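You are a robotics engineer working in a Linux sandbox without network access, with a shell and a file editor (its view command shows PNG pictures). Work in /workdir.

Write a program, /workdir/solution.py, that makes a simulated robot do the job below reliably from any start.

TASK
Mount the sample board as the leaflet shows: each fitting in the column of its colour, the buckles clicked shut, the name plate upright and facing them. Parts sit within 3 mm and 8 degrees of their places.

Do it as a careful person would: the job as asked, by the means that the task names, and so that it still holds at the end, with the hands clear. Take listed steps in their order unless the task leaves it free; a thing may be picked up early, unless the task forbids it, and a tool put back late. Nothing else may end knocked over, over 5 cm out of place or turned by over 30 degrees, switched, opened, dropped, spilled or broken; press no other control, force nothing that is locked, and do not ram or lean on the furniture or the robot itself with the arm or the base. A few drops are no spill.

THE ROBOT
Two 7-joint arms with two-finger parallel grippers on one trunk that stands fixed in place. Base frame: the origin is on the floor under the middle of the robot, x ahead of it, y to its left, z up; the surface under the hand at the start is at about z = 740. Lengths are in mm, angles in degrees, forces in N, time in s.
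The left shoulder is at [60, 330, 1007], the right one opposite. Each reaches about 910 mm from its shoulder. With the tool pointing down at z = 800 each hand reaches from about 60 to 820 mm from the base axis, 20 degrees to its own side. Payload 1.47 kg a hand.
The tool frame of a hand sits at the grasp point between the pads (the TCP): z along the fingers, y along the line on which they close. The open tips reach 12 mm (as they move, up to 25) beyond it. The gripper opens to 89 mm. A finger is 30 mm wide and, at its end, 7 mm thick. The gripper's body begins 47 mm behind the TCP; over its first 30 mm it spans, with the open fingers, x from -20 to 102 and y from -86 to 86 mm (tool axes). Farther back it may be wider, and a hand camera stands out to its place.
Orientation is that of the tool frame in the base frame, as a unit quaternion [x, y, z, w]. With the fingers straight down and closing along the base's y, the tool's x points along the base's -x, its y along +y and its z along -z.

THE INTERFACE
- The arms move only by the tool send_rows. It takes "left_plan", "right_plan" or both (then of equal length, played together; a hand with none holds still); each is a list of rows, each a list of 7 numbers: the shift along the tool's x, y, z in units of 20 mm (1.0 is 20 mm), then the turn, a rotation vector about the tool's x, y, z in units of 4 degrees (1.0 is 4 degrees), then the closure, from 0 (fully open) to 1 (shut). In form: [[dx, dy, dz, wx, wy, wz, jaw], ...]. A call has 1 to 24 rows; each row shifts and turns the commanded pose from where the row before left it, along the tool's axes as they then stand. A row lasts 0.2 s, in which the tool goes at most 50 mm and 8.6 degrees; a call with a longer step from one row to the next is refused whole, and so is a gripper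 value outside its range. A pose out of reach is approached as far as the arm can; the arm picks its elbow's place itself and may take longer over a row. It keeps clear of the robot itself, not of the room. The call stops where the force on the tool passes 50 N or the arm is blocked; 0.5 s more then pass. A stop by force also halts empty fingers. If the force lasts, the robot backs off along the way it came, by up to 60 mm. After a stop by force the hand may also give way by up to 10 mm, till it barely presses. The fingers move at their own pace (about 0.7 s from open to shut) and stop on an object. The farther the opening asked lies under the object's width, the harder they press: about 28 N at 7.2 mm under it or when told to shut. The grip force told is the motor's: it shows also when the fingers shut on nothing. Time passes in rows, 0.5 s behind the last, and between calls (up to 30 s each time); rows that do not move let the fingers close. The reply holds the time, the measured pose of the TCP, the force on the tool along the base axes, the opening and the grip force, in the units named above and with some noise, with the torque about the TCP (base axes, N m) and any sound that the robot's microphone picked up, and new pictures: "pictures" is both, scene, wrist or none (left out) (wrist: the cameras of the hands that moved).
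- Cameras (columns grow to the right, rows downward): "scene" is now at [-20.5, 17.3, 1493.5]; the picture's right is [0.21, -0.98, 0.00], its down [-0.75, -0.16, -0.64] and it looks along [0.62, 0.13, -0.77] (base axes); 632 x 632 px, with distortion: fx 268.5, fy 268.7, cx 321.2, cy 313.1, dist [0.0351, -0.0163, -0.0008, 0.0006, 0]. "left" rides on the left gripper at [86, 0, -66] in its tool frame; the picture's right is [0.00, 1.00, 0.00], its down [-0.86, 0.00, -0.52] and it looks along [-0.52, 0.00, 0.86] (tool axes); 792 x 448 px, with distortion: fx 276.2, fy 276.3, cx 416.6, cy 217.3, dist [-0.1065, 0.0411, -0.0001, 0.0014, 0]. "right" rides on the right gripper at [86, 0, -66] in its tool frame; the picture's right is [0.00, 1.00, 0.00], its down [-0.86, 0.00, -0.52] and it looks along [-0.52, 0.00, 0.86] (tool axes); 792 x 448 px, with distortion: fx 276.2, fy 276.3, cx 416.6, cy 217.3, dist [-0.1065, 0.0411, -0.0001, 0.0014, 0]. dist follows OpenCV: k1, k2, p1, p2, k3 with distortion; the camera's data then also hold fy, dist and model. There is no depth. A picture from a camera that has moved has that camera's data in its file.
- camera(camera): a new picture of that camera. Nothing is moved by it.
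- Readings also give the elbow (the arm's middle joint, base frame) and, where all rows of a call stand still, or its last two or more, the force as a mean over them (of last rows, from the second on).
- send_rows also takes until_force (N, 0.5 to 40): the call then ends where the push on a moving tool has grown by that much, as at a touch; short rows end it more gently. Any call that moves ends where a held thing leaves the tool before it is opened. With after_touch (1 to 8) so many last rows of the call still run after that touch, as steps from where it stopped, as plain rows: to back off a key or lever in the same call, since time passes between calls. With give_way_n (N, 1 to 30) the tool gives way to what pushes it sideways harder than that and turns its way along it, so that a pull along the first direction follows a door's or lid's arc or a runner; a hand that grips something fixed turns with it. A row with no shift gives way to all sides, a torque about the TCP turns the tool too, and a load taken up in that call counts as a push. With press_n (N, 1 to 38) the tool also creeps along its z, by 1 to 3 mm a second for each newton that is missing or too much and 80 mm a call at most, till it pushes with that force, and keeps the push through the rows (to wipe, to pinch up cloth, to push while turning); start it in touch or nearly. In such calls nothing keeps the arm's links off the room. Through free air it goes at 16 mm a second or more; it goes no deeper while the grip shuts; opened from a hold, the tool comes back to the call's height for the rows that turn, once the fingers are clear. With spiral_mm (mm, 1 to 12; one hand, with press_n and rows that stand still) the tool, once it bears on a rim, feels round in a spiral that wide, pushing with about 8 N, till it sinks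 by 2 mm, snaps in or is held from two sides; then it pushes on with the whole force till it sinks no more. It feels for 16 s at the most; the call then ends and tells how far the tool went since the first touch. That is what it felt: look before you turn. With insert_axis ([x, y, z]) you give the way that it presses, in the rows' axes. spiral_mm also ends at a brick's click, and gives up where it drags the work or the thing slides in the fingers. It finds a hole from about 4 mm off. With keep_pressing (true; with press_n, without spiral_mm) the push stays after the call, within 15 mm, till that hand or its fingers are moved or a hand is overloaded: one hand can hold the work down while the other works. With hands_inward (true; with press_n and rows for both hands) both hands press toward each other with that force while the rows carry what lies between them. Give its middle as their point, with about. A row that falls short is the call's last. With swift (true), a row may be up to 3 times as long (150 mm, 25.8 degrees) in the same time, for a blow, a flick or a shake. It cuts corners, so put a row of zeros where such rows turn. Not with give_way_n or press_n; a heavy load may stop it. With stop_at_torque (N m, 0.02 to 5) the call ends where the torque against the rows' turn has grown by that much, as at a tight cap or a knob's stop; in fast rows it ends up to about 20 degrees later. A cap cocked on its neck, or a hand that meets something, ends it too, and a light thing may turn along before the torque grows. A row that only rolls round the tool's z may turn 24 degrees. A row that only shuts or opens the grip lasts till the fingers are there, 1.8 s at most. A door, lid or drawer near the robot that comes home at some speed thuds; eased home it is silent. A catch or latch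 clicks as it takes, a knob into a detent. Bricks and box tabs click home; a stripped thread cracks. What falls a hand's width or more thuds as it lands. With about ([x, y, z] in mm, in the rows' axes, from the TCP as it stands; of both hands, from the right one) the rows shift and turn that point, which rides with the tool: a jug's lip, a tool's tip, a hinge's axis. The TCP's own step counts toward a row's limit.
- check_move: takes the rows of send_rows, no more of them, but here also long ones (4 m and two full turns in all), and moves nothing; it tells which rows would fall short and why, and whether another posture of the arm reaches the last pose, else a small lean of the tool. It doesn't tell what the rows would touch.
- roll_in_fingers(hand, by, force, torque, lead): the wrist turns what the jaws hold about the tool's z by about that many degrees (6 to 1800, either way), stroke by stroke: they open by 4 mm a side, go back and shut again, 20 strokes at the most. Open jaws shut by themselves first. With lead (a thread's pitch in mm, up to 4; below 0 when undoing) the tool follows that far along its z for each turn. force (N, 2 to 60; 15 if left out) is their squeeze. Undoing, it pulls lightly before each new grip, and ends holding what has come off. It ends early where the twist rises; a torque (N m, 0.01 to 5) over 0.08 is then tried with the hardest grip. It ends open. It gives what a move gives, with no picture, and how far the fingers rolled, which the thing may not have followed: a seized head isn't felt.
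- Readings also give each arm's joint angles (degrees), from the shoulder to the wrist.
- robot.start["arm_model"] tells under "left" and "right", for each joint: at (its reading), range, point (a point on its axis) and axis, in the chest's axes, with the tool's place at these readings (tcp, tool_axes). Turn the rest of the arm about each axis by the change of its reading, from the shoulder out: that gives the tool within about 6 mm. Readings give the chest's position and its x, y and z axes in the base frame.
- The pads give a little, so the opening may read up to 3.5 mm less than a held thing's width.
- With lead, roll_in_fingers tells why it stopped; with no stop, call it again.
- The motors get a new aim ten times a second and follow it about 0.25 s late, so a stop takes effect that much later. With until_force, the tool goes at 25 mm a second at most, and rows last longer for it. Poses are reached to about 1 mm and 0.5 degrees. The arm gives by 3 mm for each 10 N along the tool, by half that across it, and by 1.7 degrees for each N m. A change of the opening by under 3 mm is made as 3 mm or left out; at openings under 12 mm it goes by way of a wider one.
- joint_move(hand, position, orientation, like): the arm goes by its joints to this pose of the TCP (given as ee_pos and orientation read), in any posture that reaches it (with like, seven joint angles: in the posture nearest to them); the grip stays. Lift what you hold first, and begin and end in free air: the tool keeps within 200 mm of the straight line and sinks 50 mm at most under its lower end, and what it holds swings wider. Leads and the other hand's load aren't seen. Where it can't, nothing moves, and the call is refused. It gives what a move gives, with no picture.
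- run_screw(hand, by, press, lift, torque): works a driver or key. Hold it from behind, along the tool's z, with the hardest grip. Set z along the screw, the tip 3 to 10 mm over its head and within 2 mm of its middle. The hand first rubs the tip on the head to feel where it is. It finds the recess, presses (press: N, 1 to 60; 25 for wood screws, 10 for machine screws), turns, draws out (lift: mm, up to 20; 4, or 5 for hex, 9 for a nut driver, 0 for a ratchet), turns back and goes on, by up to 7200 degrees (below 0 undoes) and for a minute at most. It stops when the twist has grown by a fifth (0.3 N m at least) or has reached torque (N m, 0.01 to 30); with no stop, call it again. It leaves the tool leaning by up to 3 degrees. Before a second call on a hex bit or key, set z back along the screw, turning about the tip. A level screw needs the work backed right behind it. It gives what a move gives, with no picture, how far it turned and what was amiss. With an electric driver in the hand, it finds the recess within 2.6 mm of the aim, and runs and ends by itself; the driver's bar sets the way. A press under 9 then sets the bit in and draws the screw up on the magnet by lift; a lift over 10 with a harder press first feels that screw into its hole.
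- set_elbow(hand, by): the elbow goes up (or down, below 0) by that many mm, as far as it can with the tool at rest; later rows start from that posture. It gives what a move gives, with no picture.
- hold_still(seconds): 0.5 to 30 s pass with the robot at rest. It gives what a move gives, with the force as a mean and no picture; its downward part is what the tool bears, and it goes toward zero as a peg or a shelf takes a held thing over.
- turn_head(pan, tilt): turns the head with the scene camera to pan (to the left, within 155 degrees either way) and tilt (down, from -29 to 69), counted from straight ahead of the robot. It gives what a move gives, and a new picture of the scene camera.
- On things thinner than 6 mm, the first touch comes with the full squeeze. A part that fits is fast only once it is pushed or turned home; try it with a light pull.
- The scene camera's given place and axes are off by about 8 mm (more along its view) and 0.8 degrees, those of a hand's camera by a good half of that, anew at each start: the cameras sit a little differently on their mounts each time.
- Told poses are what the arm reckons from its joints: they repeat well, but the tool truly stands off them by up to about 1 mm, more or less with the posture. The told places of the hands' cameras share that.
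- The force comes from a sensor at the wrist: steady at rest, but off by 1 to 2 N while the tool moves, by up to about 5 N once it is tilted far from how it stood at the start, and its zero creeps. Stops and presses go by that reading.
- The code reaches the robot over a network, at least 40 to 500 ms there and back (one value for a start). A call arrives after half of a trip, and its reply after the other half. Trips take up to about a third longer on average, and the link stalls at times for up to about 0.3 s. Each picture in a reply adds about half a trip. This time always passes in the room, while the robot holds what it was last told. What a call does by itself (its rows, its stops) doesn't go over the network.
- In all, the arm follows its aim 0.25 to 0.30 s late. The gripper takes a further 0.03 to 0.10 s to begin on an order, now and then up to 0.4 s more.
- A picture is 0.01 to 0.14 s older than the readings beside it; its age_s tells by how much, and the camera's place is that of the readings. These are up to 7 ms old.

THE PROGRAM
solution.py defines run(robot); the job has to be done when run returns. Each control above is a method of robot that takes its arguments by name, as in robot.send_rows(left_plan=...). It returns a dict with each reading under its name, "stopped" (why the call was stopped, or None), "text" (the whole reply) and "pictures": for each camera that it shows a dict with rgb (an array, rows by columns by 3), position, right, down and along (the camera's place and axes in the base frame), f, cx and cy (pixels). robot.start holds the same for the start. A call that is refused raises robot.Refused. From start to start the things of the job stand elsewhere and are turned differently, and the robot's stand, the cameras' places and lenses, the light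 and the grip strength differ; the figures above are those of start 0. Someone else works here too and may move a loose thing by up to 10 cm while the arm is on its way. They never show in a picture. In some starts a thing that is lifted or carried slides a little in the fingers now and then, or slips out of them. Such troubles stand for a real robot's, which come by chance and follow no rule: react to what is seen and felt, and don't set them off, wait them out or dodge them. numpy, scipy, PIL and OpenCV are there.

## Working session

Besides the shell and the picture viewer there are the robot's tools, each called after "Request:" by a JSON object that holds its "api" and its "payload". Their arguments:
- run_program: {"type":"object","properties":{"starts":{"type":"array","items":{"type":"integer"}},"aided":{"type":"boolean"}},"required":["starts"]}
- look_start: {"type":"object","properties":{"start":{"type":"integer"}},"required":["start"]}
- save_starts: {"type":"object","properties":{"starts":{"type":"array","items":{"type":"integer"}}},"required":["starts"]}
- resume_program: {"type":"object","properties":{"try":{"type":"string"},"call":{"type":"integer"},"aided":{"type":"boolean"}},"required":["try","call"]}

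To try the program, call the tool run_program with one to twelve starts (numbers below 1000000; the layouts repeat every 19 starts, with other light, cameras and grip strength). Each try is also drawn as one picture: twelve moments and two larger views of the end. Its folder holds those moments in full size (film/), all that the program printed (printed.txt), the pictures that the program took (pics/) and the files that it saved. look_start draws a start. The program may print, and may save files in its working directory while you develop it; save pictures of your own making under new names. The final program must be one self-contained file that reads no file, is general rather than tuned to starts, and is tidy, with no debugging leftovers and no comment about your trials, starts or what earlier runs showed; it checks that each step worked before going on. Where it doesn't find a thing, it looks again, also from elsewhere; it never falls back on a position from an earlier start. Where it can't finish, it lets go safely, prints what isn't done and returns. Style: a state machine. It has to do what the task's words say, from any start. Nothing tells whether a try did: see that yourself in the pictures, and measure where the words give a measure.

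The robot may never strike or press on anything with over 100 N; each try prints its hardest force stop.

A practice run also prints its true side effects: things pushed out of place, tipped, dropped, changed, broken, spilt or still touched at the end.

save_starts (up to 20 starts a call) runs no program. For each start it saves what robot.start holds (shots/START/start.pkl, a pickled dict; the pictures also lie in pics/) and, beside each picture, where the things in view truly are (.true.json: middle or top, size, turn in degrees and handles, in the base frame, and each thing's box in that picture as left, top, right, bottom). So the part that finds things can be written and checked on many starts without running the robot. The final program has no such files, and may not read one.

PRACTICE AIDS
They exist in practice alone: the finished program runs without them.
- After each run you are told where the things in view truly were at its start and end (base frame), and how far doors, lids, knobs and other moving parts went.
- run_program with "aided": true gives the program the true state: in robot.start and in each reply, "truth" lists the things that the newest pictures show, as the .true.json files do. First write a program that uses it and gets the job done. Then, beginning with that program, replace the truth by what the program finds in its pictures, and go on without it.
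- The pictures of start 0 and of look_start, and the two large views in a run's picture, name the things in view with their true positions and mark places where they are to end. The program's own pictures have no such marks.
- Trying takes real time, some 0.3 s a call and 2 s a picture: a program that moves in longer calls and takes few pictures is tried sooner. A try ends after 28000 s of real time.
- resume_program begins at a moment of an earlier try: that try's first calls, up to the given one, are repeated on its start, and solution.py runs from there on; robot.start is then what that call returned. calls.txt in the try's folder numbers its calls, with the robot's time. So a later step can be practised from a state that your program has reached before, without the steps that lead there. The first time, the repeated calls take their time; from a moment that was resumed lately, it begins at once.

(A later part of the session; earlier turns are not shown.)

```bash
cd /workdir && cat src/e_world.py
```

```text
# ---------------------------------------------------------------- what is known of the table

LEAFLET_HALF_WIDTH, LEAFLET_HEIGHT, LEAFLET_LEAN = 215.0, 270.0, 0.52
ROUND = ('barrel lock', 'cord end')
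LOOKS_LOWER = {'barrel lock': 1.0, 'cord end': 0.2, 'name plate': 0.3}  # for their rounded edges
CELL = 5.0
CELLS = np.dstack(np.meshgrid(np.arange(100, 1150, CELL), np.arange(-950, 950, CELL), [TABLE_Z],
                              indexing='ij')).reshape(210, 380, 3)


class Grip:
    """A way to hold a part: the tool's pose in the part's frame."""

    def __init__(self, yaw, pitch, centre, width, tip_height, cost, rolls, doubt=2.0):
        turn = frame(yaw=yaw, pitch=pitch) @ DOWN
        low_side = np.sign(-turn[2, 0])
        tip = tip_depth(width - 1)
        over_centre = turn[:3, :3] @ (low_side * min(15, abs(pitch) / 2), 0, tip)
        lowest = turn[:3, :3] @ (low_side * 15, 0, tip)
        self.pose = shifted(turn, (centre[0] - over_centre[0], centre[1] - over_centre[1],
                                   tip_height - lowest[2]))
        self.width, self.pitch, self.cost = width, pitch, cost
        self.rolls, self.doubt = rolls, doubt
        self.key = (round(yaw / 15) % 24, pitch)
        self.tips = np.array([(x, y * width / 2, tip) for x in (-15, 15) for y in (-1, 1)])

    def fits(self, opening):
        """Whether the fingers hold the part at this opening."""
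        return -2.5 - self.doubt < opening - self.width < self.doubt

    def settled(self, held):
        """A part's pose in the tool frame once the pads have centred and squared it."""
        planned = inv(self.pose)
        if not self.rolls:
            turn = to_twist(inv(held) @ planned)[5]
            held = held @ frame(yaw=turn)
        return shifted(held, (0, planned[1, 3] - held[1, 3], 0))


def grips_for(kind, shape):
    depth, width, _ = shape.high - shape.low
    along, across = (90, 270), (0, 180)
    every = range(0, 360, 15)
    ways = {'name plate': [(along, (0, y), depth, 14, abs(y) / 5) for y in (0, -20, 20)],
            'barrel lock': [((yaw,), (0, 0), 16, 10, 3 * abs(np.sin(np.radians(yaw)))) for yaw in every],
            'cord end': [(every, (0, 0), 15.7, 1.8, 0)],
            'strap ring': [(across, (-4, 0), width, 1.5, 0), (along, (0, 0), depth, 1.5, 1)],
            'strap slider': [(across, (0, 0), width, 1.5, 1), (along, (0, 0), depth, 1.5, 0)],
            'buckle housing': [(across, (-3, 0), width, 2, 0), (along, (0, 0), depth, 2, 2)],
            'buckle prong': [(across, (-25.5, 0), width - 2, 2, 0)]}[kind]
    grips = [Grip(yaw, pitch, centre, size, tip, cost + 1.5 * abs(pitch), kind in ROUND)
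             for yaws, centre, size, tip, cost in ways for yaw in yaws
             for pitch in (0, -10, 10, -20, 20, -32, 32, -45, 45)]
    return [grip for grip in grips if apply(grip.pose, BODY_CORNERS)[:, 2].min() > 8]


def tumbles_for(kind):
    """The ways in which a part that has fallen may lie, roughly."""
    if kind in ROUND:
        return [frame(pitch=180), frame()] + [frame(yaw=yaw, pitch=pitch) for pitch in (45, 90, 135)
                                              for yaw in range(0, 360, 20)]
    yaws = range(0, 180, 10) if kind == 'name plate' else range(0, 360, 15)
    return [frame(yaw=yaw, pitch=pitch, roll=roll) for yaw in yaws
            for pitch, roll in ((0, 0), (90, 0), (-90, 0), (0, 90))]


def surface_points(outline, heights, spacing=4.0):
    """Points on and within the convex hull of an outline, at each of the heights."""
    hull = cv2.convexHull(np.float32(outline))
    corners = hull[:, 0].astype(float)
    points = [row[:2] for row in edge_samples(corners, 0, 1, 0, spacing)] + list(corners)
    (x0, y0), (x1, y1) = corners.min(0), corners.max(0)
    points += [(x, y) for x in np.arange(x0 + 3, x1, 6) for y in np.arange(y0 + 3, y1, 6)
               if cv2.pointPolygonTest(hull, (float(x), float(y)), False) > 0]
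    return np.array([(*point, z) for point in points for z in heights])


class Part:
    def __init__(self, kind, colour):
        self.kind, self.colour = kind, colour
        self.name = kind if kind == 'name plate' else f'{colour} {kind}'
        self.shape = SHAPES[kind](COLUMNS[colour][0])
        self.place = place_on_board(kind, colour)
        self.grips = grips_for(kind, self.shape)
        self.cloud = surface_points(self.shape.points[:, :2], (self.shape.high[2], 1))
        self.turns = {'cord end': range(0, 360, 15), 'barrel lock': (0, 180),
                      'strap slider': (0, 180)}.get(kind, (0,))
        self.yaws = {'cord end': (0,), 'barrel lock': range(0, 180, 30), 'name plate': range(0, 180, 10),
                     'strap slider': range(0, 180, 12)}.get(kind, range(0, 360, 12))
        self.pose = self.last_seen = None
        self.trust = self.facing = self.top = 0.0
        self.mounted = self.clicked = False

    def locate(self, pose, trust):
        self.pose, self.trust = pose, trust
        self.last_seen, self.top = self.middle, self.outline[:, 2].max()

    def lose(self):
        self.pose, self.trust, self.facing = None, 0.0, 0.0

    @property
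    def front_known(self):
        return self.facing > 0.2 or self.kind not in ('name plate', 'barrel lock')

    @property
    def middle(self):
        return apply(self.pose, self.shape.middle)

    @property
    def outline(self):
        return apply(self.pose, self.shape.points)


def colour_share(view, part, pose):
    """How much of the part's top shows in its colour, or None if it is not all in view."""
    points = apply(pose, part.shape.points)
    box = box_around(view, points, 2)
    if not view.shows(points):
        return None
    top = paint(view, part.shape, pose, box, 1)[..., 0] > 0.5
    return crop(view.classes[part.colour], box)[top].mean() if top.any() else None


def ripple(view, pose, side, z):
    """How unevenly bright a band along one face of the plate is."""
    y, z = np.meshgrid(np.arange(-44, 44.1, 0.5), z + np.arange(-3, 3.1, 0.5))
    pixels = view.project(apply(pose, np.dstack([np.full_like(y, 5 * side), y, z])))
    light = cv2.remap(view.rgb[..., :2].sum(2), pixels.astype(np.float32), None, cv2.INTER_LINEAR)
    light = gaussian_filter1d(light.mean(0) + 1, 1.5)
    return 1.5 * np.median(np.abs(light / gaussian_filter1d(light, 8) - 1))


def read_plate(view, pose):
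    """The plate's pose with its lettering high up at -x, and whether the view shows enough for that."""
    side = np.sign(apply(inv(pose), view.pose[:3, 3])[0])
    face = apply(pose, [(5 * side, y, z) for y, z in rectangle(-44, 44, 8, 24)])
    area = abs(cv2.contourArea(np.float32(view.project(face))))
    if area < 700 or not view.shows(face):
        return pose, 0.0
    high, low = (ripple(view, pose, side, z) for z in (LETTERING_Z, PLATE_HEIGHT - LETTERING_Z))
    note('ripple', high, low, area)
    if 0.025 < max(high, low) < 0.06:
        return pose, 0.0
    if low > max(0.06, 2 * high):
        pose = pose @ frame(z=PLATE_HEIGHT, roll=180)
    return (pose @ frame(yaw=180) if (max(high, low) > 0.04) == (side > 0) else pose), 1.0


def read_lock(view, pose):
    """The lock's pose with its cross hole along x, and how plainly the view shows that."""
    sight = view.pose[:3, 3] - apply(pose, (0, 0, LOCK_HOLE_Z))
    toward = np.degrees(np.arctan2(sight[1], sight[0]))
    upright = frame(*pose[:3, 3], toward)
    angles = np.arange(-66, 66.1, 1.5)
    a, z = np.meshgrid(np.radians(angles), LOCK_HOLE_Z + np.array([-6, -5, -1, 0, 1, 4, 4.5]))
    skin = apply(upright, np.dstack([8 * np.cos(a), 8 * np.sin(a), z]))
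    slant = norm(sight[:2]) / norm(sight)
    plain = slant * resolution(view, pose[:3, 3])
    if slant < 0.35 or plain < 0.4:
        return pose, 0.0
    light = cv2.remap(view.rgb.max(2), view.project(skin).astype(np.float32), None, cv2.INTER_LINEAR)
    dark = gaussian_filter1d(1 - light[2:5].mean(0) / (light[[0, 1, 5, 6]].mean(0) + 1), 4)
    peak = np.argmax(dark)
    if dark[peak] < 0.15:
        return frame(*pose[:3, 3], toward + 90), 0.05 * plain
    weight = np.maximum(dark - dark[peak] / 2, 0) * (np.abs(angles - angles[peak]) < 35)
    aside = np.average(angles, weights=weight)
    return frame(*pose[:3, 3], toward + aside), min(plain, 0.6) * (1.0 if abs(aside) < 40 else 0.3)


class World:
    """The board, the parts and whatever else stands on the table."""

    def __init__(self):
        self.board = None
        self.parts = [Part('name plate', 'orange')]
        self.parts += [Part(kind, colour) for kind in list(SHAPES)[1:] for colour in COLUMNS]
        self.held = None
        self.mat = np.zeros(CELLS.shape[:2], bool)
        self.seen = np.zeros(CELLS.shape[:2], bool)
        self.sharp = np.zeros(CELLS.shape[:2], bool)
        self.leaflet = None
        self.tall = self.clutter = np.zeros((0, 3))
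        self.board_points = np.vstack(
            [surface_points(outline, (height,)) for outline, _, height in holder_outlines()]
            + [surface_points(BOARD_OUTLINE, (0,))])

    @property
    def tall_things(self):
        return np.vstack([self.tall, self.clutter])

    def on_board(self, point, margin=0.0):
        return np.all(np.abs(apply(inv(self.board), point)[..., :2]) < BOARD_HALF + margin, -1)

    def level(self, point):
        return TABLE_Z + BOARD_THICKNESS * self.on_board(point)

    def target(self, part):
        return self.board @ part.place

    def housing_of(self, plug):
        return next(p for p in self.parts if (p.kind, p.colour) == ('buckle housing', plug.colour))

    def askew(self, part):
        """Whether a part lies other than upright on the table or the board."""
        return part.pose[2, 2] < 0.99 or abs(part.pose[2, 3] - self.level(part.middle)) > 2.5

    def misplacement(self, part):
        """How far (mm, degrees) a part is from its place."""
        if part.pose is None or self.askew(part):
            return np.inf, np.inf
        miss = inv(self.target(part)) @ part.pose
        turn = min(abs(wrap(heading(miss) - turn)) for turn in part.turns)
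        return norm(miss[:3, 3]), turn * (part.kind != 'cord end')

    def in_place(self, part, slack=1.0):
        shift, turn = self.misplacement(part)
        return shift < 2.5 * slack and turn < 5.5 * slack

    def carry_height(self, hanging=35.0):
        """How high the TCP has to be to pass over all parts, with so much hanging under it."""
        top = max(part.top for part in self.parts if part is not self.held)
        return max(CARRY_Z, max(top, TABLE_Z + BOARD_THICKNESS + PLATE_HEIGHT) + hanging + 15)

    def cover_of_parts(self, view, parts, grow):
        return view.cover([p.outline for p in parts if p.pose is not None], grow)

    def scenery(self, without=None):
        """The board and the parts whose poses are known, but for one, as (shape, pose, colour)."""
        known = [p for p in self.parts if p.pose is not None and p is not without]
        return ([(shape, self.board, colour) for shape, colour in BOARD_PIECES]
                + [(p.shape, p.pose, p.colour) for p in sorted(known, key=lambda p: p.middle[2])])

    def backdrop(self, part, pose):
        """The known things (shape, pose) round a part in this pose."""
        middle, reach = apply(pose, part.shape.middle), norm(part.shape.high - part.shape.middle) + 25

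        def near(shape, at):
            local = apply(inv(at), middle)
            return norm(local - np.clip(local, shape.low, shape.high)) < reach

        return [(shape, at) for shape, at, _ in self.scenery(part) if near(shape, at)]

    def markings(self, view):
        """The mask of all on the board that is not its plain field."""
        return (grown(drawn(view, self.scenery()[:len(BOARD_PIECES)], COLUMNS), 3)
                | self.cover_of_parts(view, [p for p in self.parts if p.mounted], 4))

    def map_table(self, view):
        free = ~view.hand_mask(8)
        shown = view.lookup(free, CELLS, False) & (resolution(view, CELLS) > 0.3)
        shown &= (CELLS - view.pose[:3, 3]) @ view.pose[:3, 2] > 0.5 * norm(CELLS - view.pose[:3, 3], axis=-1)
        mat = cv2.morphologyEx(view.classes['mat'].astype(np.uint8), cv2.MORPH_OPEN, np.ones((3, 3), np.uint8))
        self.mat |= shown & (view.lookup(mat, CELLS) > 0)
        self.seen |= shown
        self.sharp |= shown & (resolution(view, CELLS) > 0.75)

    def table_top(self):
        """The mask of the table's cells."""
        _, labels, stats, _ = cv2.connectedComponentsWithStats(
            cv2.morphologyEx(self.mat.astype(np.uint8), cv2.MORPH_OPEN, np.ones((5, 5), np.uint8)))
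        top = np.zeros(self.mat.shape, np.uint8)
        if len(stats) > 1:
            biggest = (labels == 1 + np.argmax(stats[1:, 4])).astype(np.uint8)
            cv2.fillConvexPoly(top, cv2.convexHull(cv2.findNonZero(biggest)), 1)
        return top > 0

    def find_leaflet(self):
        """Finds the leaflet's lower edge: a straight end of the mat, with mat on both sides."""
        state = np.where(self.mat, -1.0, 1.0) * self.seen * ~self.on_board(CELLS, 3)
        half = int(LEAFLET_HALF_WIDTH / CELL)
        kernel = np.zeros((9, 2 * half + 13), np.float32)
        kernel[:4, 6:-6], kernel[5:, 6:-6] = -1, 1
        kernel[5:, :5] = kernel[5:, -5:] = -4
        best = (0.0, None)
        for yaw in np.arange(-40, 40.1, 1.0):
            x, y = np.meshgrid(np.arange(100, 450, CELL), np.arange(-600, 600, CELL), indexing='ij')
            axes = self.board @ frame(yaw=yaw)
            spots = apply(axes, np.dstack([x, y, 0 * x]))
            cells = ((spots[..., 1::-1] - CELLS[0, 0, 1::-1]) / CELL).astype(np.float32)
            fit = cv2.filter2D(cv2.remap(state.astype(np.float32), cells, None, cv2.INTER_LINEAR), -1,
                               kernel / np.abs(kernel).sum(), borderType=cv2.BORDER_CONSTANT)
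            index = np.unravel_index(np.argmax(fit), fit.shape)
            if fit[index] > best[0]:
                best = (fit[index], frame(*spots[index][:2], TABLE_Z, heading(axes)))
        if best[0] > 0.5:
            self.leaflet = best[1]
            y, z = np.meshgrid(np.linspace(-1, 1, 55) * LEAFLET_HALF_WIDTH, np.arange(0, LEAFLET_HEIGHT + 1, 9))
            front = np.c_[z.ravel() * LEAFLET_LEAN, y.ravel(), z.ravel()]
            ends = front[np.abs(front[:, 1]) == LEAFLET_HALF_WIDTH]
            back = ends * (-1, 1, 1) + (2 * LEAFLET_HEIGHT * LEAFLET_LEAN, 0, 0)
            self.tall = apply(self.leaflet, np.vstack([front, back]))
        return best[0]

    def find_clutter(self):
        """Marks what else stands on the table, and the walls that may stand around it."""
        top = self.table_top()
        odd = ~grown(~top, 2) & self.seen & ~self.mat & ~self.on_board(CELLS, 15)
        for part in self.parts:
            if part.pose is not None:
                odd &= norm(CELLS[..., :2] - part.middle[:2], axis=-1) > norm(part.shape.high[:2]) + 10
        if self.leaflet is not None:
            local = apply(inv(self.leaflet), CELLS)
            odd &= (local[..., 0] < -10) | (np.abs(local[..., 1]) > LEAFLET_HALF_WIDTH + 60)
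        odd = cv2.morphologyEx(odd.astype(np.uint8), cv2.MORPH_OPEN, np.ones((7, 7), np.uint8)) > 0
        sides = CELLS[..., 0] > CELLS[top][:, 0].min() + 50
        outside, inside = grown(top, 9) & ~grown(top, 8), grown(~top, 6) & ~grown(~top, 5)
        self.clutter = np.vstack([CELLS[odd | outside & sides][::3] + (0, 0, 100)]
                                 + [CELLS[inside & sides][::3] + (0, 0, z) for z in (250, 350)])

    def obstacles(self, without):
        """Points on the board and on the parts, but for one."""
        return np.vstack([apply(self.board, self.board_points)]
                         + [apply(p.pose, p.cloud) for p in self.parts
                            if p.pose is not None and p is not without])

    def refine(self, view, part, pose, rounds=4):
        """Fits an upright part that lies about at pose; returns the pose and the fit's score."""
        freedoms = ON_A_LEVEL[:2] if part.kind in ROUND else ON_A_LEVEL
        sag = LOOKS_LOWER.get(part.kind, 0.6)
        pose, score = fit_shape([view], part.shape, raised(pose, -sag), freedoms,
                                self.backdrop(part, pose), rounds)
        return raised(pose, sag), score

    def sight_board(self, view, hidden):
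        """The board's pose as this view has it, or None. Follows the board if it has slid."""
        hidden = hidden | view.hand_mask(6) | self.cover_of_parts(view, self.parts, 4)
        board, share = fit_board(view, self.board, hidden, (6, 4, 2.5, 1.5), (1.0, 0.15))
        if share < 0.55:
            yaws = heading(self.board) + np.arange(-20, 21, 2)
            rough, _ = spot_board(view, self.board[2, 3], self.board[:2, 3], 110, yaws, 0.7)
            board, share = fit_board(view, rough, hidden, (10, 7, 4, 2.5, 1.5), (3.0, 0.4))
        note('board', difference(board, self.board), share)
        if share < 0.4:
            return None
        level = frame(*board[:2, 3], self.board[2, 3], heading(board))
        slid = difference(level, self.board)
        if norm(slid[:2]) > 1.8 or abs(slid[5]) > 0.4:
            for part in self.parts:
                if part.pose is not None and self.on_board(part.middle):
                    part.locate(level @ inv(self.board) @ part.pose, part.trust)
            self.board = level
        return board

    def line_up(self, view):
        """Moves a view's camera so that the board shows in it where it is known to be."""
        board = self.sight_board(view, False)
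        if board is not None:
            view.pose = self.board @ inv(board) @ view.pose

    def record(self, view, part, pose, trust):
        """Notes where a part lies, and which way it faces as far as that shows."""
        before = pose if part.pose is None else part.pose
        turned = abs(wrap(2 * (heading(pose) - heading(before)))) > 10 and part.kind == 'name plate'
        if turned or part.pose is None or norm(before[:3, 3] - pose[:3, 3]) > 4:
            part.facing = 0.0
        if part.kind == 'name plate':
            read, plain = read_plate(view, pose)
            pose = read if plain else turned_like(pose, before)
            part.facing = max(part.facing, plain)
        elif part.kind == 'barrel lock':
            read, plain = read_lock(view, pose)
            pose = turned_like(read, before) if plain >= part.facing else frame(*pose[:3, 3], heading(before))
            part.facing = max(part.facing, plain)
        part.locate(pose, trust)

    def track(self, view, part):
        """Looks for a part where it was; true if it is there."""
        pose, score = self.refine(view, part, part.pose, 6)
        share = colour_share(view, part, pose)
        note('track', part.name, difference(pose, part.pose), score, share)
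        if score < 0.85 - 0.35 * self.on_board(pose[:3, 3]) or (share or 0) < 0.5 \
                or norm(difference(pose, part.pose)[:3]) > 6:
            return False
        self.record(view, part, pose, resolution(view, pose[:3, 3]))
        return True

    def revisit(self, view, part):
        """Takes in a view that is aimed at one part."""
        if view.shows(part.outline):
            if not self.track(view, part):
                part.lose()
            self.observe(view, None if part.pose is None else part)

    def strays(self, view, part):
        """The places at which a view shows a part's colour though nothing known is there."""
        known = grown(drawn(view, self.scenery(part), [part.colour]), 3) | view.hand_mask(6)
        known |= view.cover([self.tall] * (self.leaflet is not None))
        mask = cv2.morphologyEx((view.classes[part.colour] & ~known).astype(np.uint8), cv2.MORPH_OPEN,
                                np.ones((3, 3), np.uint8)) > 0
        count, labels = cv2.connectedComponents(grown(mask, 4).astype(np.uint8))
        table, spots = self.table_top(), []
        for index in range(1, count):
            pixels = np.argwhere(mask & (labels == index))[:, ::-1]
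            spot = view.at_height(pixels.mean(0), TABLE_Z + 8)[0]
            spot = view.at_height(pixels.mean(0), self.level(spot) + 8)[0]
            cell = np.clip(np.rint((spot - CELLS[0, 0])[:2] / CELL), 0, np.array(table.shape) - 1).astype(int)
            sharpness = resolution(view, spot)
            if table[tuple(cell)] and sharpness > 0.55 and 20 < len(pixels) / sharpness ** 2 < 6000:
                spots.append(spot)
        return spots

    def pin_down(self, views, part, spot):
        """The score and the pose of the part's best fit, in any posture, to what is near spot."""
        weights = [evidence(view, part.colour, self.scenery(part)) for view in views]
        guesses = guess_poses(views, weights, part.shape, tumbles_for(part.kind), spot, self.level(spot))
        fits, tried = [], []
        for _, pose in guesses:
            points = apply(pose, part.shape.points)
            if len(fits) < 4 and all(norm(points[:, None] - other, axis=-1).min(1).mean() > 1 for other in tried):
                tried.append(points)
                pose, score = fit_shape(views, part.shape, pose, np.eye(6), self.backdrop(part, pose), 7)
                backing = support(views, weights, part.shape, pose)
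                fits.append((score * (backing > 20), backing, pose))
        most = max(backing for _, backing, _ in fits)
        score, _, pose = max(fits, key=lambda fit: fit[0] + 0.1 * fit[1] / (abs(most) + 1))
        note('pinned', part.name, spot, score, most, pose)
        return score, pose

    def accept(self, views, part, pose):
        """Notes a pose that was fitted in any posture."""
        part.lose()
        if pose[2, 2] < 0 and part.kind not in ROUND:
            pose = pose @ frame(z=part.shape.high[2], roll=180)
        middle = apply(pose, part.shape.middle)
        level = self.level(middle)
        if pose[2, 2] > np.cos(np.radians(15 if part.kind in ROUND else 4)) and abs(pose[2, 3] - level) < 2.5:
            pose = frame(*middle[:2], level, heading(pose)) @ frame(*-part.shape.middle[:2])
        part.locate(pose, 2.0)
        for view in views:
            if not self.askew(part):
                self.record(view, part, part.pose, 2.0)
            elif part.kind == 'name plate':
                part.locate(read_plate(view, part.pose)[0], 2.0)
        for view in views:
            self.observe(view, part)

    def observe(self, view, sure=None):
        """Brings the loose parts' poses up to date from a view, but for the one that is sure."""
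        fixed = [p for p in self.parts if p.pose is not None and (p is sure or self.askew(p))]
        loose = [p for p in self.parts if not p.mounted and p is not self.held and p not in fixed]
        for part in loose:
            if part.pose is not None and resolution(view, part.middle) > 0.6:
                share = colour_share(view, part, part.pose)
                if share is not None and share < 0.1 and not self.hidden(view, part):
                    part.lose()
        ignore = self.markings(view) | self.cover_of_parts(view, fixed, 3)
        for blob in find_blobs(view, ignore):
            spot = view.at_height(blob.centre, TABLE_Z + 12)[0]
            parts = [p for p in loose if p.colour == blob.colour]
            if parts and resolution(view, spot) > 0.55:
                self.explain(blob, parts, spot)

    def hidden(self, view, part):
        """Whether the leaflet or the plate may stand between the camera and a part."""
        bodies = [self.tall] if len(self.tall) else []
        bodies += [p.outline for p in self.parts[:1] if p.pose is not None and p is not part]
        return view.lookup(view.cover(bodies, 2), [part.middle], False)[0]

    def explain(self, blob, parts, spot):
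        view = blob.view
        sharpness = resolution(view, spot)
        here = [p for p in parts if p.pose is not None
                and norm(view.project(p.middle) - blob.centre) < 10 * sharpness]
        for part in here:
            if part.trust > 0.9 * sharpness and blob.match(part.shape, part.pose, 2)[0] > 0.93:
                return self.record(view, part, part.pose, part.trust)
        trials = identify(blob, [(p.shape, np.eye(4), p.yaws) for p in parts], self.level(spot))
        scores = []
        for i in np.argsort([-score for score, _ in trials])[:2]:
            score, pose = trials[i]
            if score > 0.7 and score > max(trial[0] for trial in trials) - 0.06:
                pose, _ = self.refine(view, parts[i], pose, 3)
                scores.append((blob.match(parts[i].shape, pose, 1)[0], parts[i], pose))
        scores.sort(key=lambda entry: -entry[0])
        if not scores or scores[0][0] < 0.88:
            return None
        score, part, pose = scores[0]
        lead = score - scores[1][0] if len(scores) > 1 else 0.06
        trust = sharpness * np.clip(lead / 0.03, 0.3, 1) * np.clip((score - 0.86) / 0.08, 0.3, 1)
        if trust > max([p.trust for p in here if p is not part] + [0.8 * part.trust]):
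            for other in here:
                if other is not part:
                    other.lose()
            self.record(view, part, pose, trust)
        return None


def clearance(tool, opening, points, load=None):
    """The least distance from the gripper and its load (points in the tool frame) to those
    points that are higher than its tips."""
    points = points[norm(points[:, :2] - tool[:2, 3], axis=1) < 330]
    tips = apply(tool, [(x, 0, tip_depth(opening)) for x in (-15, 15)])[:, 2].min()
    local = apply(inv(tool), points[points[:, 2] > tips - 0.5])
    local = local[(np.abs(local[:, 0] - 25) < 120) & (np.abs(local[:, 1]) < 120)]
    if not len(local):
        return 30.0
    boxes = finger_boxes(opening) + BODY_BOXES
    if load is not None:
        boxes.append(np.c_[load.min(0), load.max(0)].ravel())
    boxes = np.array(boxes)[:, None]
    gaps = np.maximum(np.maximum(boxes[..., ::2] - local, local - boxes[..., 1::2]), 0)
    return min(30.0, np.sqrt((gaps ** 2).sum(-1).min()))
```

```bash
cd /workdir && cat src/f_plan.py
```

```text
# ---------------------------------------------------------------- planning

UP = np.array([0.0, 0.0, 1.0])
SLIDE_IN = 31.0
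STOUT_X = {'buckle prong': -13.0, 'strap ring': -3.0}  # where a part is widest


class Move:
    """One pick and one putting down of a part."""

    def __init__(self, hand, grip, opening, goal, mounts, cost):
        self.hand, self.grip, self.opening = hand, grip, opening
        self.goal, self.mounts, self.cost = goal, mounts, cost


def closing_lines(part, pose):
    """The level directions along which the fingers can close on a part in this pose."""
    axes, size = pose[:3, :3].T, part.shape.high - part.shape.low
    if part.kind not in ROUND:
        lines = [axis for axis, length in zip(axes, size) if abs(axis[2]) < 0.6 and length < 70]
    elif abs(axes[2, 2]) > 0.95:
        lines = [frame(yaw=yaw)[:3, 0] for yaw in range(0, 180, 30)]
    else:
        lines = [np.cross(axes[2], UP)] + [axes[2]] * bool(abs(axes[2, 2]) < 0.3)
    return [(line * (1, 1, 0) / norm(line[:2]), abs(line[2])) for line in lines]


def turns_from_upright(part, pose):
    """How many quarter turns about a closing line it takes to stand a part up."""
    if part.kind == 'name plate':
        return 1 - pose[2, 2] + abs(pose[2, 0])
    return 1 - (pose[2, 2] if part.kind in ROUND else abs(pose[2, 2]))


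def righting_grips(part, pose, level):
    """The grips on a part in any posture, each with the stance in which it can be set down."""
    size, axis = part.shape.high - part.shape.low, pose[:3, 2]
    outline = apply(pose, part.shape.points)
    stout = apply(pose, part.shape.middle + (STOUT_X.get(part.kind, 0), 0, 0))
    for line, slope in closing_lines(part, pose):
        width = np.ptp(outline @ line)
        upright = np.degrees(np.arctan2(np.cross(axis, UP) @ line, axis[2]))
        for angle in {0, 90, -90, round(np.clip(upright, -90, 90))}:
            turn = from_twist(np.r_[0, 0, 0, line * angle])
            higher = 0.12 * (np.abs(turn[2, :3] @ pose[:3, :3]) @ size) * turn[2, :3] * (abs(angle) > 45)
            centre = stout + higher
            centre += line * (np.sort(outline @ line)[[0, -1]].mean() - centre @ line)
            ways = [(pitch, 0) for pitch in (0, 15, -15, 35, -35, 55, -55)] + [(0, 10), (0, -10)] * (not angle)
            for side, (pitch, aside), depth in itertools.product((90, -90), ways, (7, 3.5, 1)):
                tips = max(centre[2] - slope * width / 2 - depth, level + 1.2)
                grip = Grip(np.degrees(np.arctan2(line[1], line[0])) + side, pitch,
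                            centre + aside * np.cross(line, UP), width, tips, 0.0, True, 5.0)
                turned, tool = turn @ pose, turn @ grip.pose
                bottom = apply(turned, part.shape.points)[:, 2].min()
                floor = min(bottom, apply(tool, grip.tips)[:, 2].min() - 0.5)
                if min(apply(grip.pose, BODY_CORNERS)[:, 2].min() - level,
                       apply(tool, BODY_CORNERS)[:, 2].min() - floor) > 8:
                    grip.cost = (25 * turns_from_upright(part, turned) + 0.4 * (bottom - floor) + 10 * slope
                                 + (abs(pitch) + norm(split_turn(tool)[1])) / 20 + (7 - depth + abs(aside)) / 2)
                    grip.pose = inv(pose) @ grip.pose
                    x, y, _ = apply(turned, part.shape.middle)
                    yield grip, frame(yaw=-split_turn(tool)[0]) @ shifted(turned, (-x, -y, -floor))


def onward_grips(part, stance):
    """The best of the grips that turn a part from a stance nearer to upright."""
    left = turns_from_upright(part, stance)
    grips = [grip for grip, after in righting_grips(part, stance, 0)
             if turns_from_upright(part, after) < left - 0.4]
    return list({grip.key: grip for grip in sorted(grips, key=lambda grip: -grip.cost)}.values())[::-1][:6]


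class Planner:
    def __init__(self, world, hands):
        self.world, self.hands = world, hands

    def room(self, tool, opening, points):
        """The clearance at a tool pose and what its tightness costs."""
        heights = (0,) if tool[2, 2] < -0.999 else (0, 4, 8, 13, 20)
        to_tall = clearance(tool, opening, self.world.tall)
        gap = min(to_tall - 5, *(clearance(raised(tool, height), opening, points) for height in heights))
        cost = 0.8 * max(0, 7 - gap) + 0.3 * max(0, 20 - to_tall)
        return gap, cost + 3 * max(0, 8 - clearance(tool, opening, self.world.clutter))

    def pick(self, hand, part, pose, grip, points):
        """The opening to come down with and the cost, or None if this grip can't be had."""
        tool = pose @ grip.pose
        if not (hand.reaches(tool) and hand.reaches(raised(tool, 25))):
            return None
        options = []
        for play in (6.0, 4.0, 2.5):
            opening = grip.width + 2 * play + 2 * (part.kind == 'buckle prong')
            gap, cost = self.room(tool, opening, points)
            if gap >= 1.0:
                options.append((cost + 0.5 * (6 - play), opening))
            if gap >= 7:
                break
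        return min(options, default=None)

    def put(self, hand, part, goal, grip, points, mounts):
        """The cost of putting a part down at goal, or None if it can't be done."""
        tool = goal @ grip.pose
        tools = [tool]
        if mounts and part.kind == 'buckle prong':
            tools.append(goal @ frame(-SLIDE_IN) @ grip.pose)
        if not all(hand.reaches(t) and hand.reaches(raised(t, 25)) for t in tools):
            return None
        gap, cost = self.room(tool, grip.width + 7, points)
        away = 1 + tool[:3, 0] @ self.world.board[:3, 0]
        return cost + away * mounts if gap >= 1.0 else None

    def mounting(self, part, pose, points, shunned, limit=np.inf):
        """The cheapest move from pose straight to the part's place."""
        best = None
        goals = [self.world.target(part) @ frame(yaw=turn) for turn in part.turns]
        puts = {}
        for grip in sorted(part.grips, key=lambda g: g.cost):
            for hand in self.hands:
                base = grip.cost + shunned.get((hand, grip.key), 0)
                if base >= limit or (grip.pitch and part.kind == 'buckle prong'):
                    continue
                tool = pose @ grip.pose
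                if not hand.reaches(tool):
                    continue
                ways = []
                for goal in goals:
                    key = (hand, grip.width, tuple(np.round((goal @ grip.pose)[:3].ravel(), 2) + 0.0))
                    if key not in puts:
                        puts[key] = self.put(hand, part, goal, grip, points, True)
                    if puts[key] is not None:
                        swing = abs(hand.winding(goal @ grip.pose) - hand.winding(tool))
                        ways.append((base + puts[key] + swing / 200, goal))
                cost, goal = min(ways, key=lambda way: way[0], default=(np.inf, None))
                cost += 0.5 * hand.parked + abs(hand.winding(tool) - hand.winding(hand.aim)) / 400
                picked = self.pick(hand, part, pose, grip, points) if cost < limit else None
                if picked and cost + picked[0] < limit:
                    limit = cost + picked[0]
                    best = Move(hand, grip, picked[1], goal, True, limit)
        return best

    def free_spots(self, footprint, points):
        """Poses at which a thing can be left for a while, with room for the fingers round it."""
        world = self.world
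        local = apply(inv(world.board), CELLS)
        field = (np.abs(local[..., 0] + 50) < 60) & (np.abs(local[..., 1]) < FIELD_HALF[1] - 4)
        mat = world.mat & ~grown(~world.table_top(), 3) & ~world.on_board(CELLS, 12)
        taken = np.zeros(field.shape, bool)
        standing = np.vstack([points[points[:, 2] > world.level(points) + 3], world.tall, world.clutter])
        cells = np.rint((standing[:, :2] - CELLS[0, 0, :2]) / CELL).astype(int)
        cells = cells[np.all((cells >= 0) & (cells < taken.shape), 1)]
        taken[cells[:, 0], cells[:, 1]] = True
        free = (field & ~grown(taken, 1)) | (mat & ~grown(taken, 3))
        spots = []
        for yaw in (0, 90, 180, 270):
            turn = frame(yaw=heading(world.board) + yaw)
            reach = np.ceil(np.abs(apply(turn, footprint)[:, :2]).max(0) / CELL).astype(int)
            fits = cv2.erode(free.astype(np.uint8), np.ones(2 * reach + 1, np.uint8)) > 0
            for cell in CELLS[::3, ::3][fits[::3, ::3]]:
                spots.append(shifted(turn, (cell[0], cell[1], world.level(cell))))
        return spots

    def landing(self, hand, part, grip, stance, origin, margin):
        """The free pose nearest to the tool's pose origin in which a hand can leave a part, and from
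        which it can be turned further. stance: how the part is to lie there."""
        points = self.world.obstacles(part)
        footprint = apply(stance, part.shape.points)
        fall = footprint[:, 2].min()
        onward = onward_grips(part, raised(stance, -fall))

        def way(goal):
            tool = goal @ grip.pose
            return norm(tool[:2, 3] - origin[:2, 3]) + abs(hand.winding(tool) - hand.winding(origin)) / 3

        def leads_on(goal):
            picks = (self.pick(other, part, raised(goal, -fall), next_grip, points)
                     for next_grip in onward for other in self.hands)
            return not onward or any(pick and pick[0] < 1 for pick in picks)

        goals = sorted((spot @ stance for spot in self.free_spots(footprint + margin * np.sign(footprint), points)),
                       key=way)
        for goal in goals[:100:2] + goals[100:2000:19]:
            cost = self.put(hand, part, goal, grip, points, False)
            if cost is not None and cost < 1 and leads_on(goal):
                return goal
        return None

    def righting(self, part, shunned):
        """The cheapest move that takes a part to a free spot and turns it nearer to upright."""
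        points, ways = self.world.obstacles(part), []
        grips = righting_grips(part, part.pose, self.world.level(part.middle))
        for grip, stance in sorted(grips, key=lambda way: way[0].cost):
            for hand in self.hands:
                base = grip.cost + shunned.get((hand, grip.key), 0) + 2 * hand.parked
                picked = len(ways) < 24 and self.pick(hand, part, part.pose, grip, points)
                if picked:
                    ways.append((base + picked[0], hand, grip, picked[1], stance))
        for cost, hand, grip, opening, stance in sorted(ways, key=lambda way: way[0]):
            goal = self.landing(hand, part, grip, stance, part.pose @ grip.pose, 12)
            if goal is not None:
                return Move(hand, grip, opening, goal, False, cost)
        return None

    def relay(self, part, points, shunned, limit):
        """The cheapest move to a spot from which the part can be mounted."""
        picks = []
        for grip in sorted(part.grips, key=lambda g: g.cost):
            for hand in self.hands:
                base = grip.cost + shunned.get((hand, grip.key), 0) + 8
                if base < min([limit] + [entry[0] + 4 for entry in picks]):
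                    picked = self.pick(hand, part, part.pose, grip, points)
                    if picked:
                        picks.append((base + picked[0], hand, grip, picked[1]))
        picks.sort(key=lambda entry: entry[0])
        if not picks or picks[0][0] >= limit:
            return None
        target = self.world.target(part)
        upright = frame(*target[:2, 3], TABLE_Z + 45) @ DOWN
        mounter = max(self.hands, key=lambda hand: hand.spare_reach(upright))

        def detour(spot):
            over = frame(*spot[:2, 3], TABLE_Z + 45) @ DOWN
            short = sum(max(0, 40 - hand.spare_reach(over)) for hand in (picks[0][1], mounter))
            return (norm(spot[:2, 3] - part.pose[:2, 3]) + norm(spot[:2, 3] - target[:2, 3]) + 10 * short
                    + abs(wrap(heading(spot) - heading(target))) / 3)

        best = None
        for spot in sorted(self.free_spots(part.shape.points, points), key=detour)[:120:3]:
            for cost, hand, grip, opening in picks[:12]:
                put = self.put(hand, part, spot, grip, points, False) if cost < limit else None
                if put is not None and cost + put < limit:
                    onward = self.mounting(part, spot, points, {}, limit - cost - put)
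                    if onward:
                        limit = cost + put + onward.cost
                        best = Move(hand, grip, opening, spot, False, limit)
                    break
            if best and best.cost < picks[0][0] + 4:
                break
        return best

    def plan(self, part, shunned):
        if self.world.askew(part) or sum(shunned.values()) > 20:
            return self.righting(part, shunned)
        points = self.world.obstacles(part)
        direct = self.mounting(part, part.pose, points, shunned)
        return (self.relay(part, points, shunned, direct.cost if direct else np.inf) or direct
                or self.righting(part, shunned))

    def route(self, hand, goal):
        """Poses to swing through from the hand's pose to goal, round whatever is tall."""
        start, tall = hand.aim, self.world.tall_things
        opening = JAW_SPAN * (1 - hand.jaw) if hand.load is None else hand.opening
        wanted = min(20, *(clearance(pose, opening, tall, hand.load) - 1 for pose in (start, goal)))
        options = []
        for back in (0, 60, 130, 220):
            limit = max(start[0, 3] - back, goal[0, 3] - back, 330)
            way = [hand.within_reach(hand.downward((limit, *pose[1:3, 3]), np.clip(hand.winding(pose), 10, 340)))
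                   for pose in (start, goal) if pose[0, 3] > limit] + [goal]
            way = [pose for a, b in zip([start] + way, way) for pose in hand.legs(a, b)]
            gap = min(clearance(pose, opening, tall, hand.load)
                      for a, b in zip([start] + way, way) for pose in hand.arc(a, b))
            options.append((gap, way))
            if gap >= wanted:
                break
        return max(options, key=lambda option: option[0])[1]

    def viewpoint(self, hand, point, height, windings):
        """A tool pose at about this height with the point well in the camera's view."""
        tall = self.world.tall_things
        inward = apply(self.world.board, (-200, 0, 0))[:2] - point[:2]
        for back in range(0, 300, 30):
            for winding in windings:
                spot = np.array([*(point[:2] + back * inward / (norm(inward) + 1)), height])
                outward = (spot - hand.shoulder) * (1, 1, 0)
                spot += outward / norm(outward) * max(0, 240 - norm(outward))
                spot = hand.within_reach(frame(*spot) @ DOWN)[:3, 3]
                pose = hand.downward(spot, winding)
                if hand.reaches(pose) and clearance(pose, JAW_SPAN, tall) >= 29:
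                    return pose
        return None

    def outlooks(self, points):
        """Every hand, tool pose and camera's place from which some points show at close range."""
        tall, (x, y, _) = self.world.tall_things, points.mean(0)
        for hand, yaw in itertools.product(self.hands, range(0, 360, 20)):
            for back in (30, 65):
                pose = hand.within_reach(frame(x, y, self.world.carry_height() + 15, yaw) @ frame(-back) @ DOWN)
                if hand.reaches(pose) and clearance(pose, JAW_SPAN, tall) >= 15 and hand.would_see(pose, points):
                    yield hand, pose, apply(pose, CAMERA_AT)
                    break

    def side_views(self, part, sides):
        """For a part's front (-1) or back (1), the hand and the pose from which it is seen best."""
        best = {}
        for hand, pose, eye in self.outlooks(part.outline):
            sight = apply(inv(part.pose), eye)
            side = np.sign(sight[0])
            worth = abs(sight[0]) / norm(sight[:2]) / norm(sight) * (1 - 0.1 * hand.parked)
            if side in sides and worth > best.get(side, (0,))[0]:
                best[side] = (worth, hand, pose)
        return [option[1:] for option in sorted(best.values(), key=lambda option: -option[0])]

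    def views_around(self, point):
        """Up to three (hand, tool pose) that show a point from different sides."""
        options, chosen = list(self.outlooks(around(point))), []

        def worth(option):
            hand, _, eye = option
            apart = min([norm(eye - other) for _, _, other in chosen], default=0)
            return apart - 1.5 * norm(eye - point) - 80 * hand.parked

        while options and len(chosen) < 3:
            chosen.append(max(options, key=worth))
            options = [option for option in options if norm(option[2] - chosen[-1][2]) > 40]
        return sorted([option[:2] for option in chosen], key=lambda way: (way[0].side, way[0].winding(way[1])))
```

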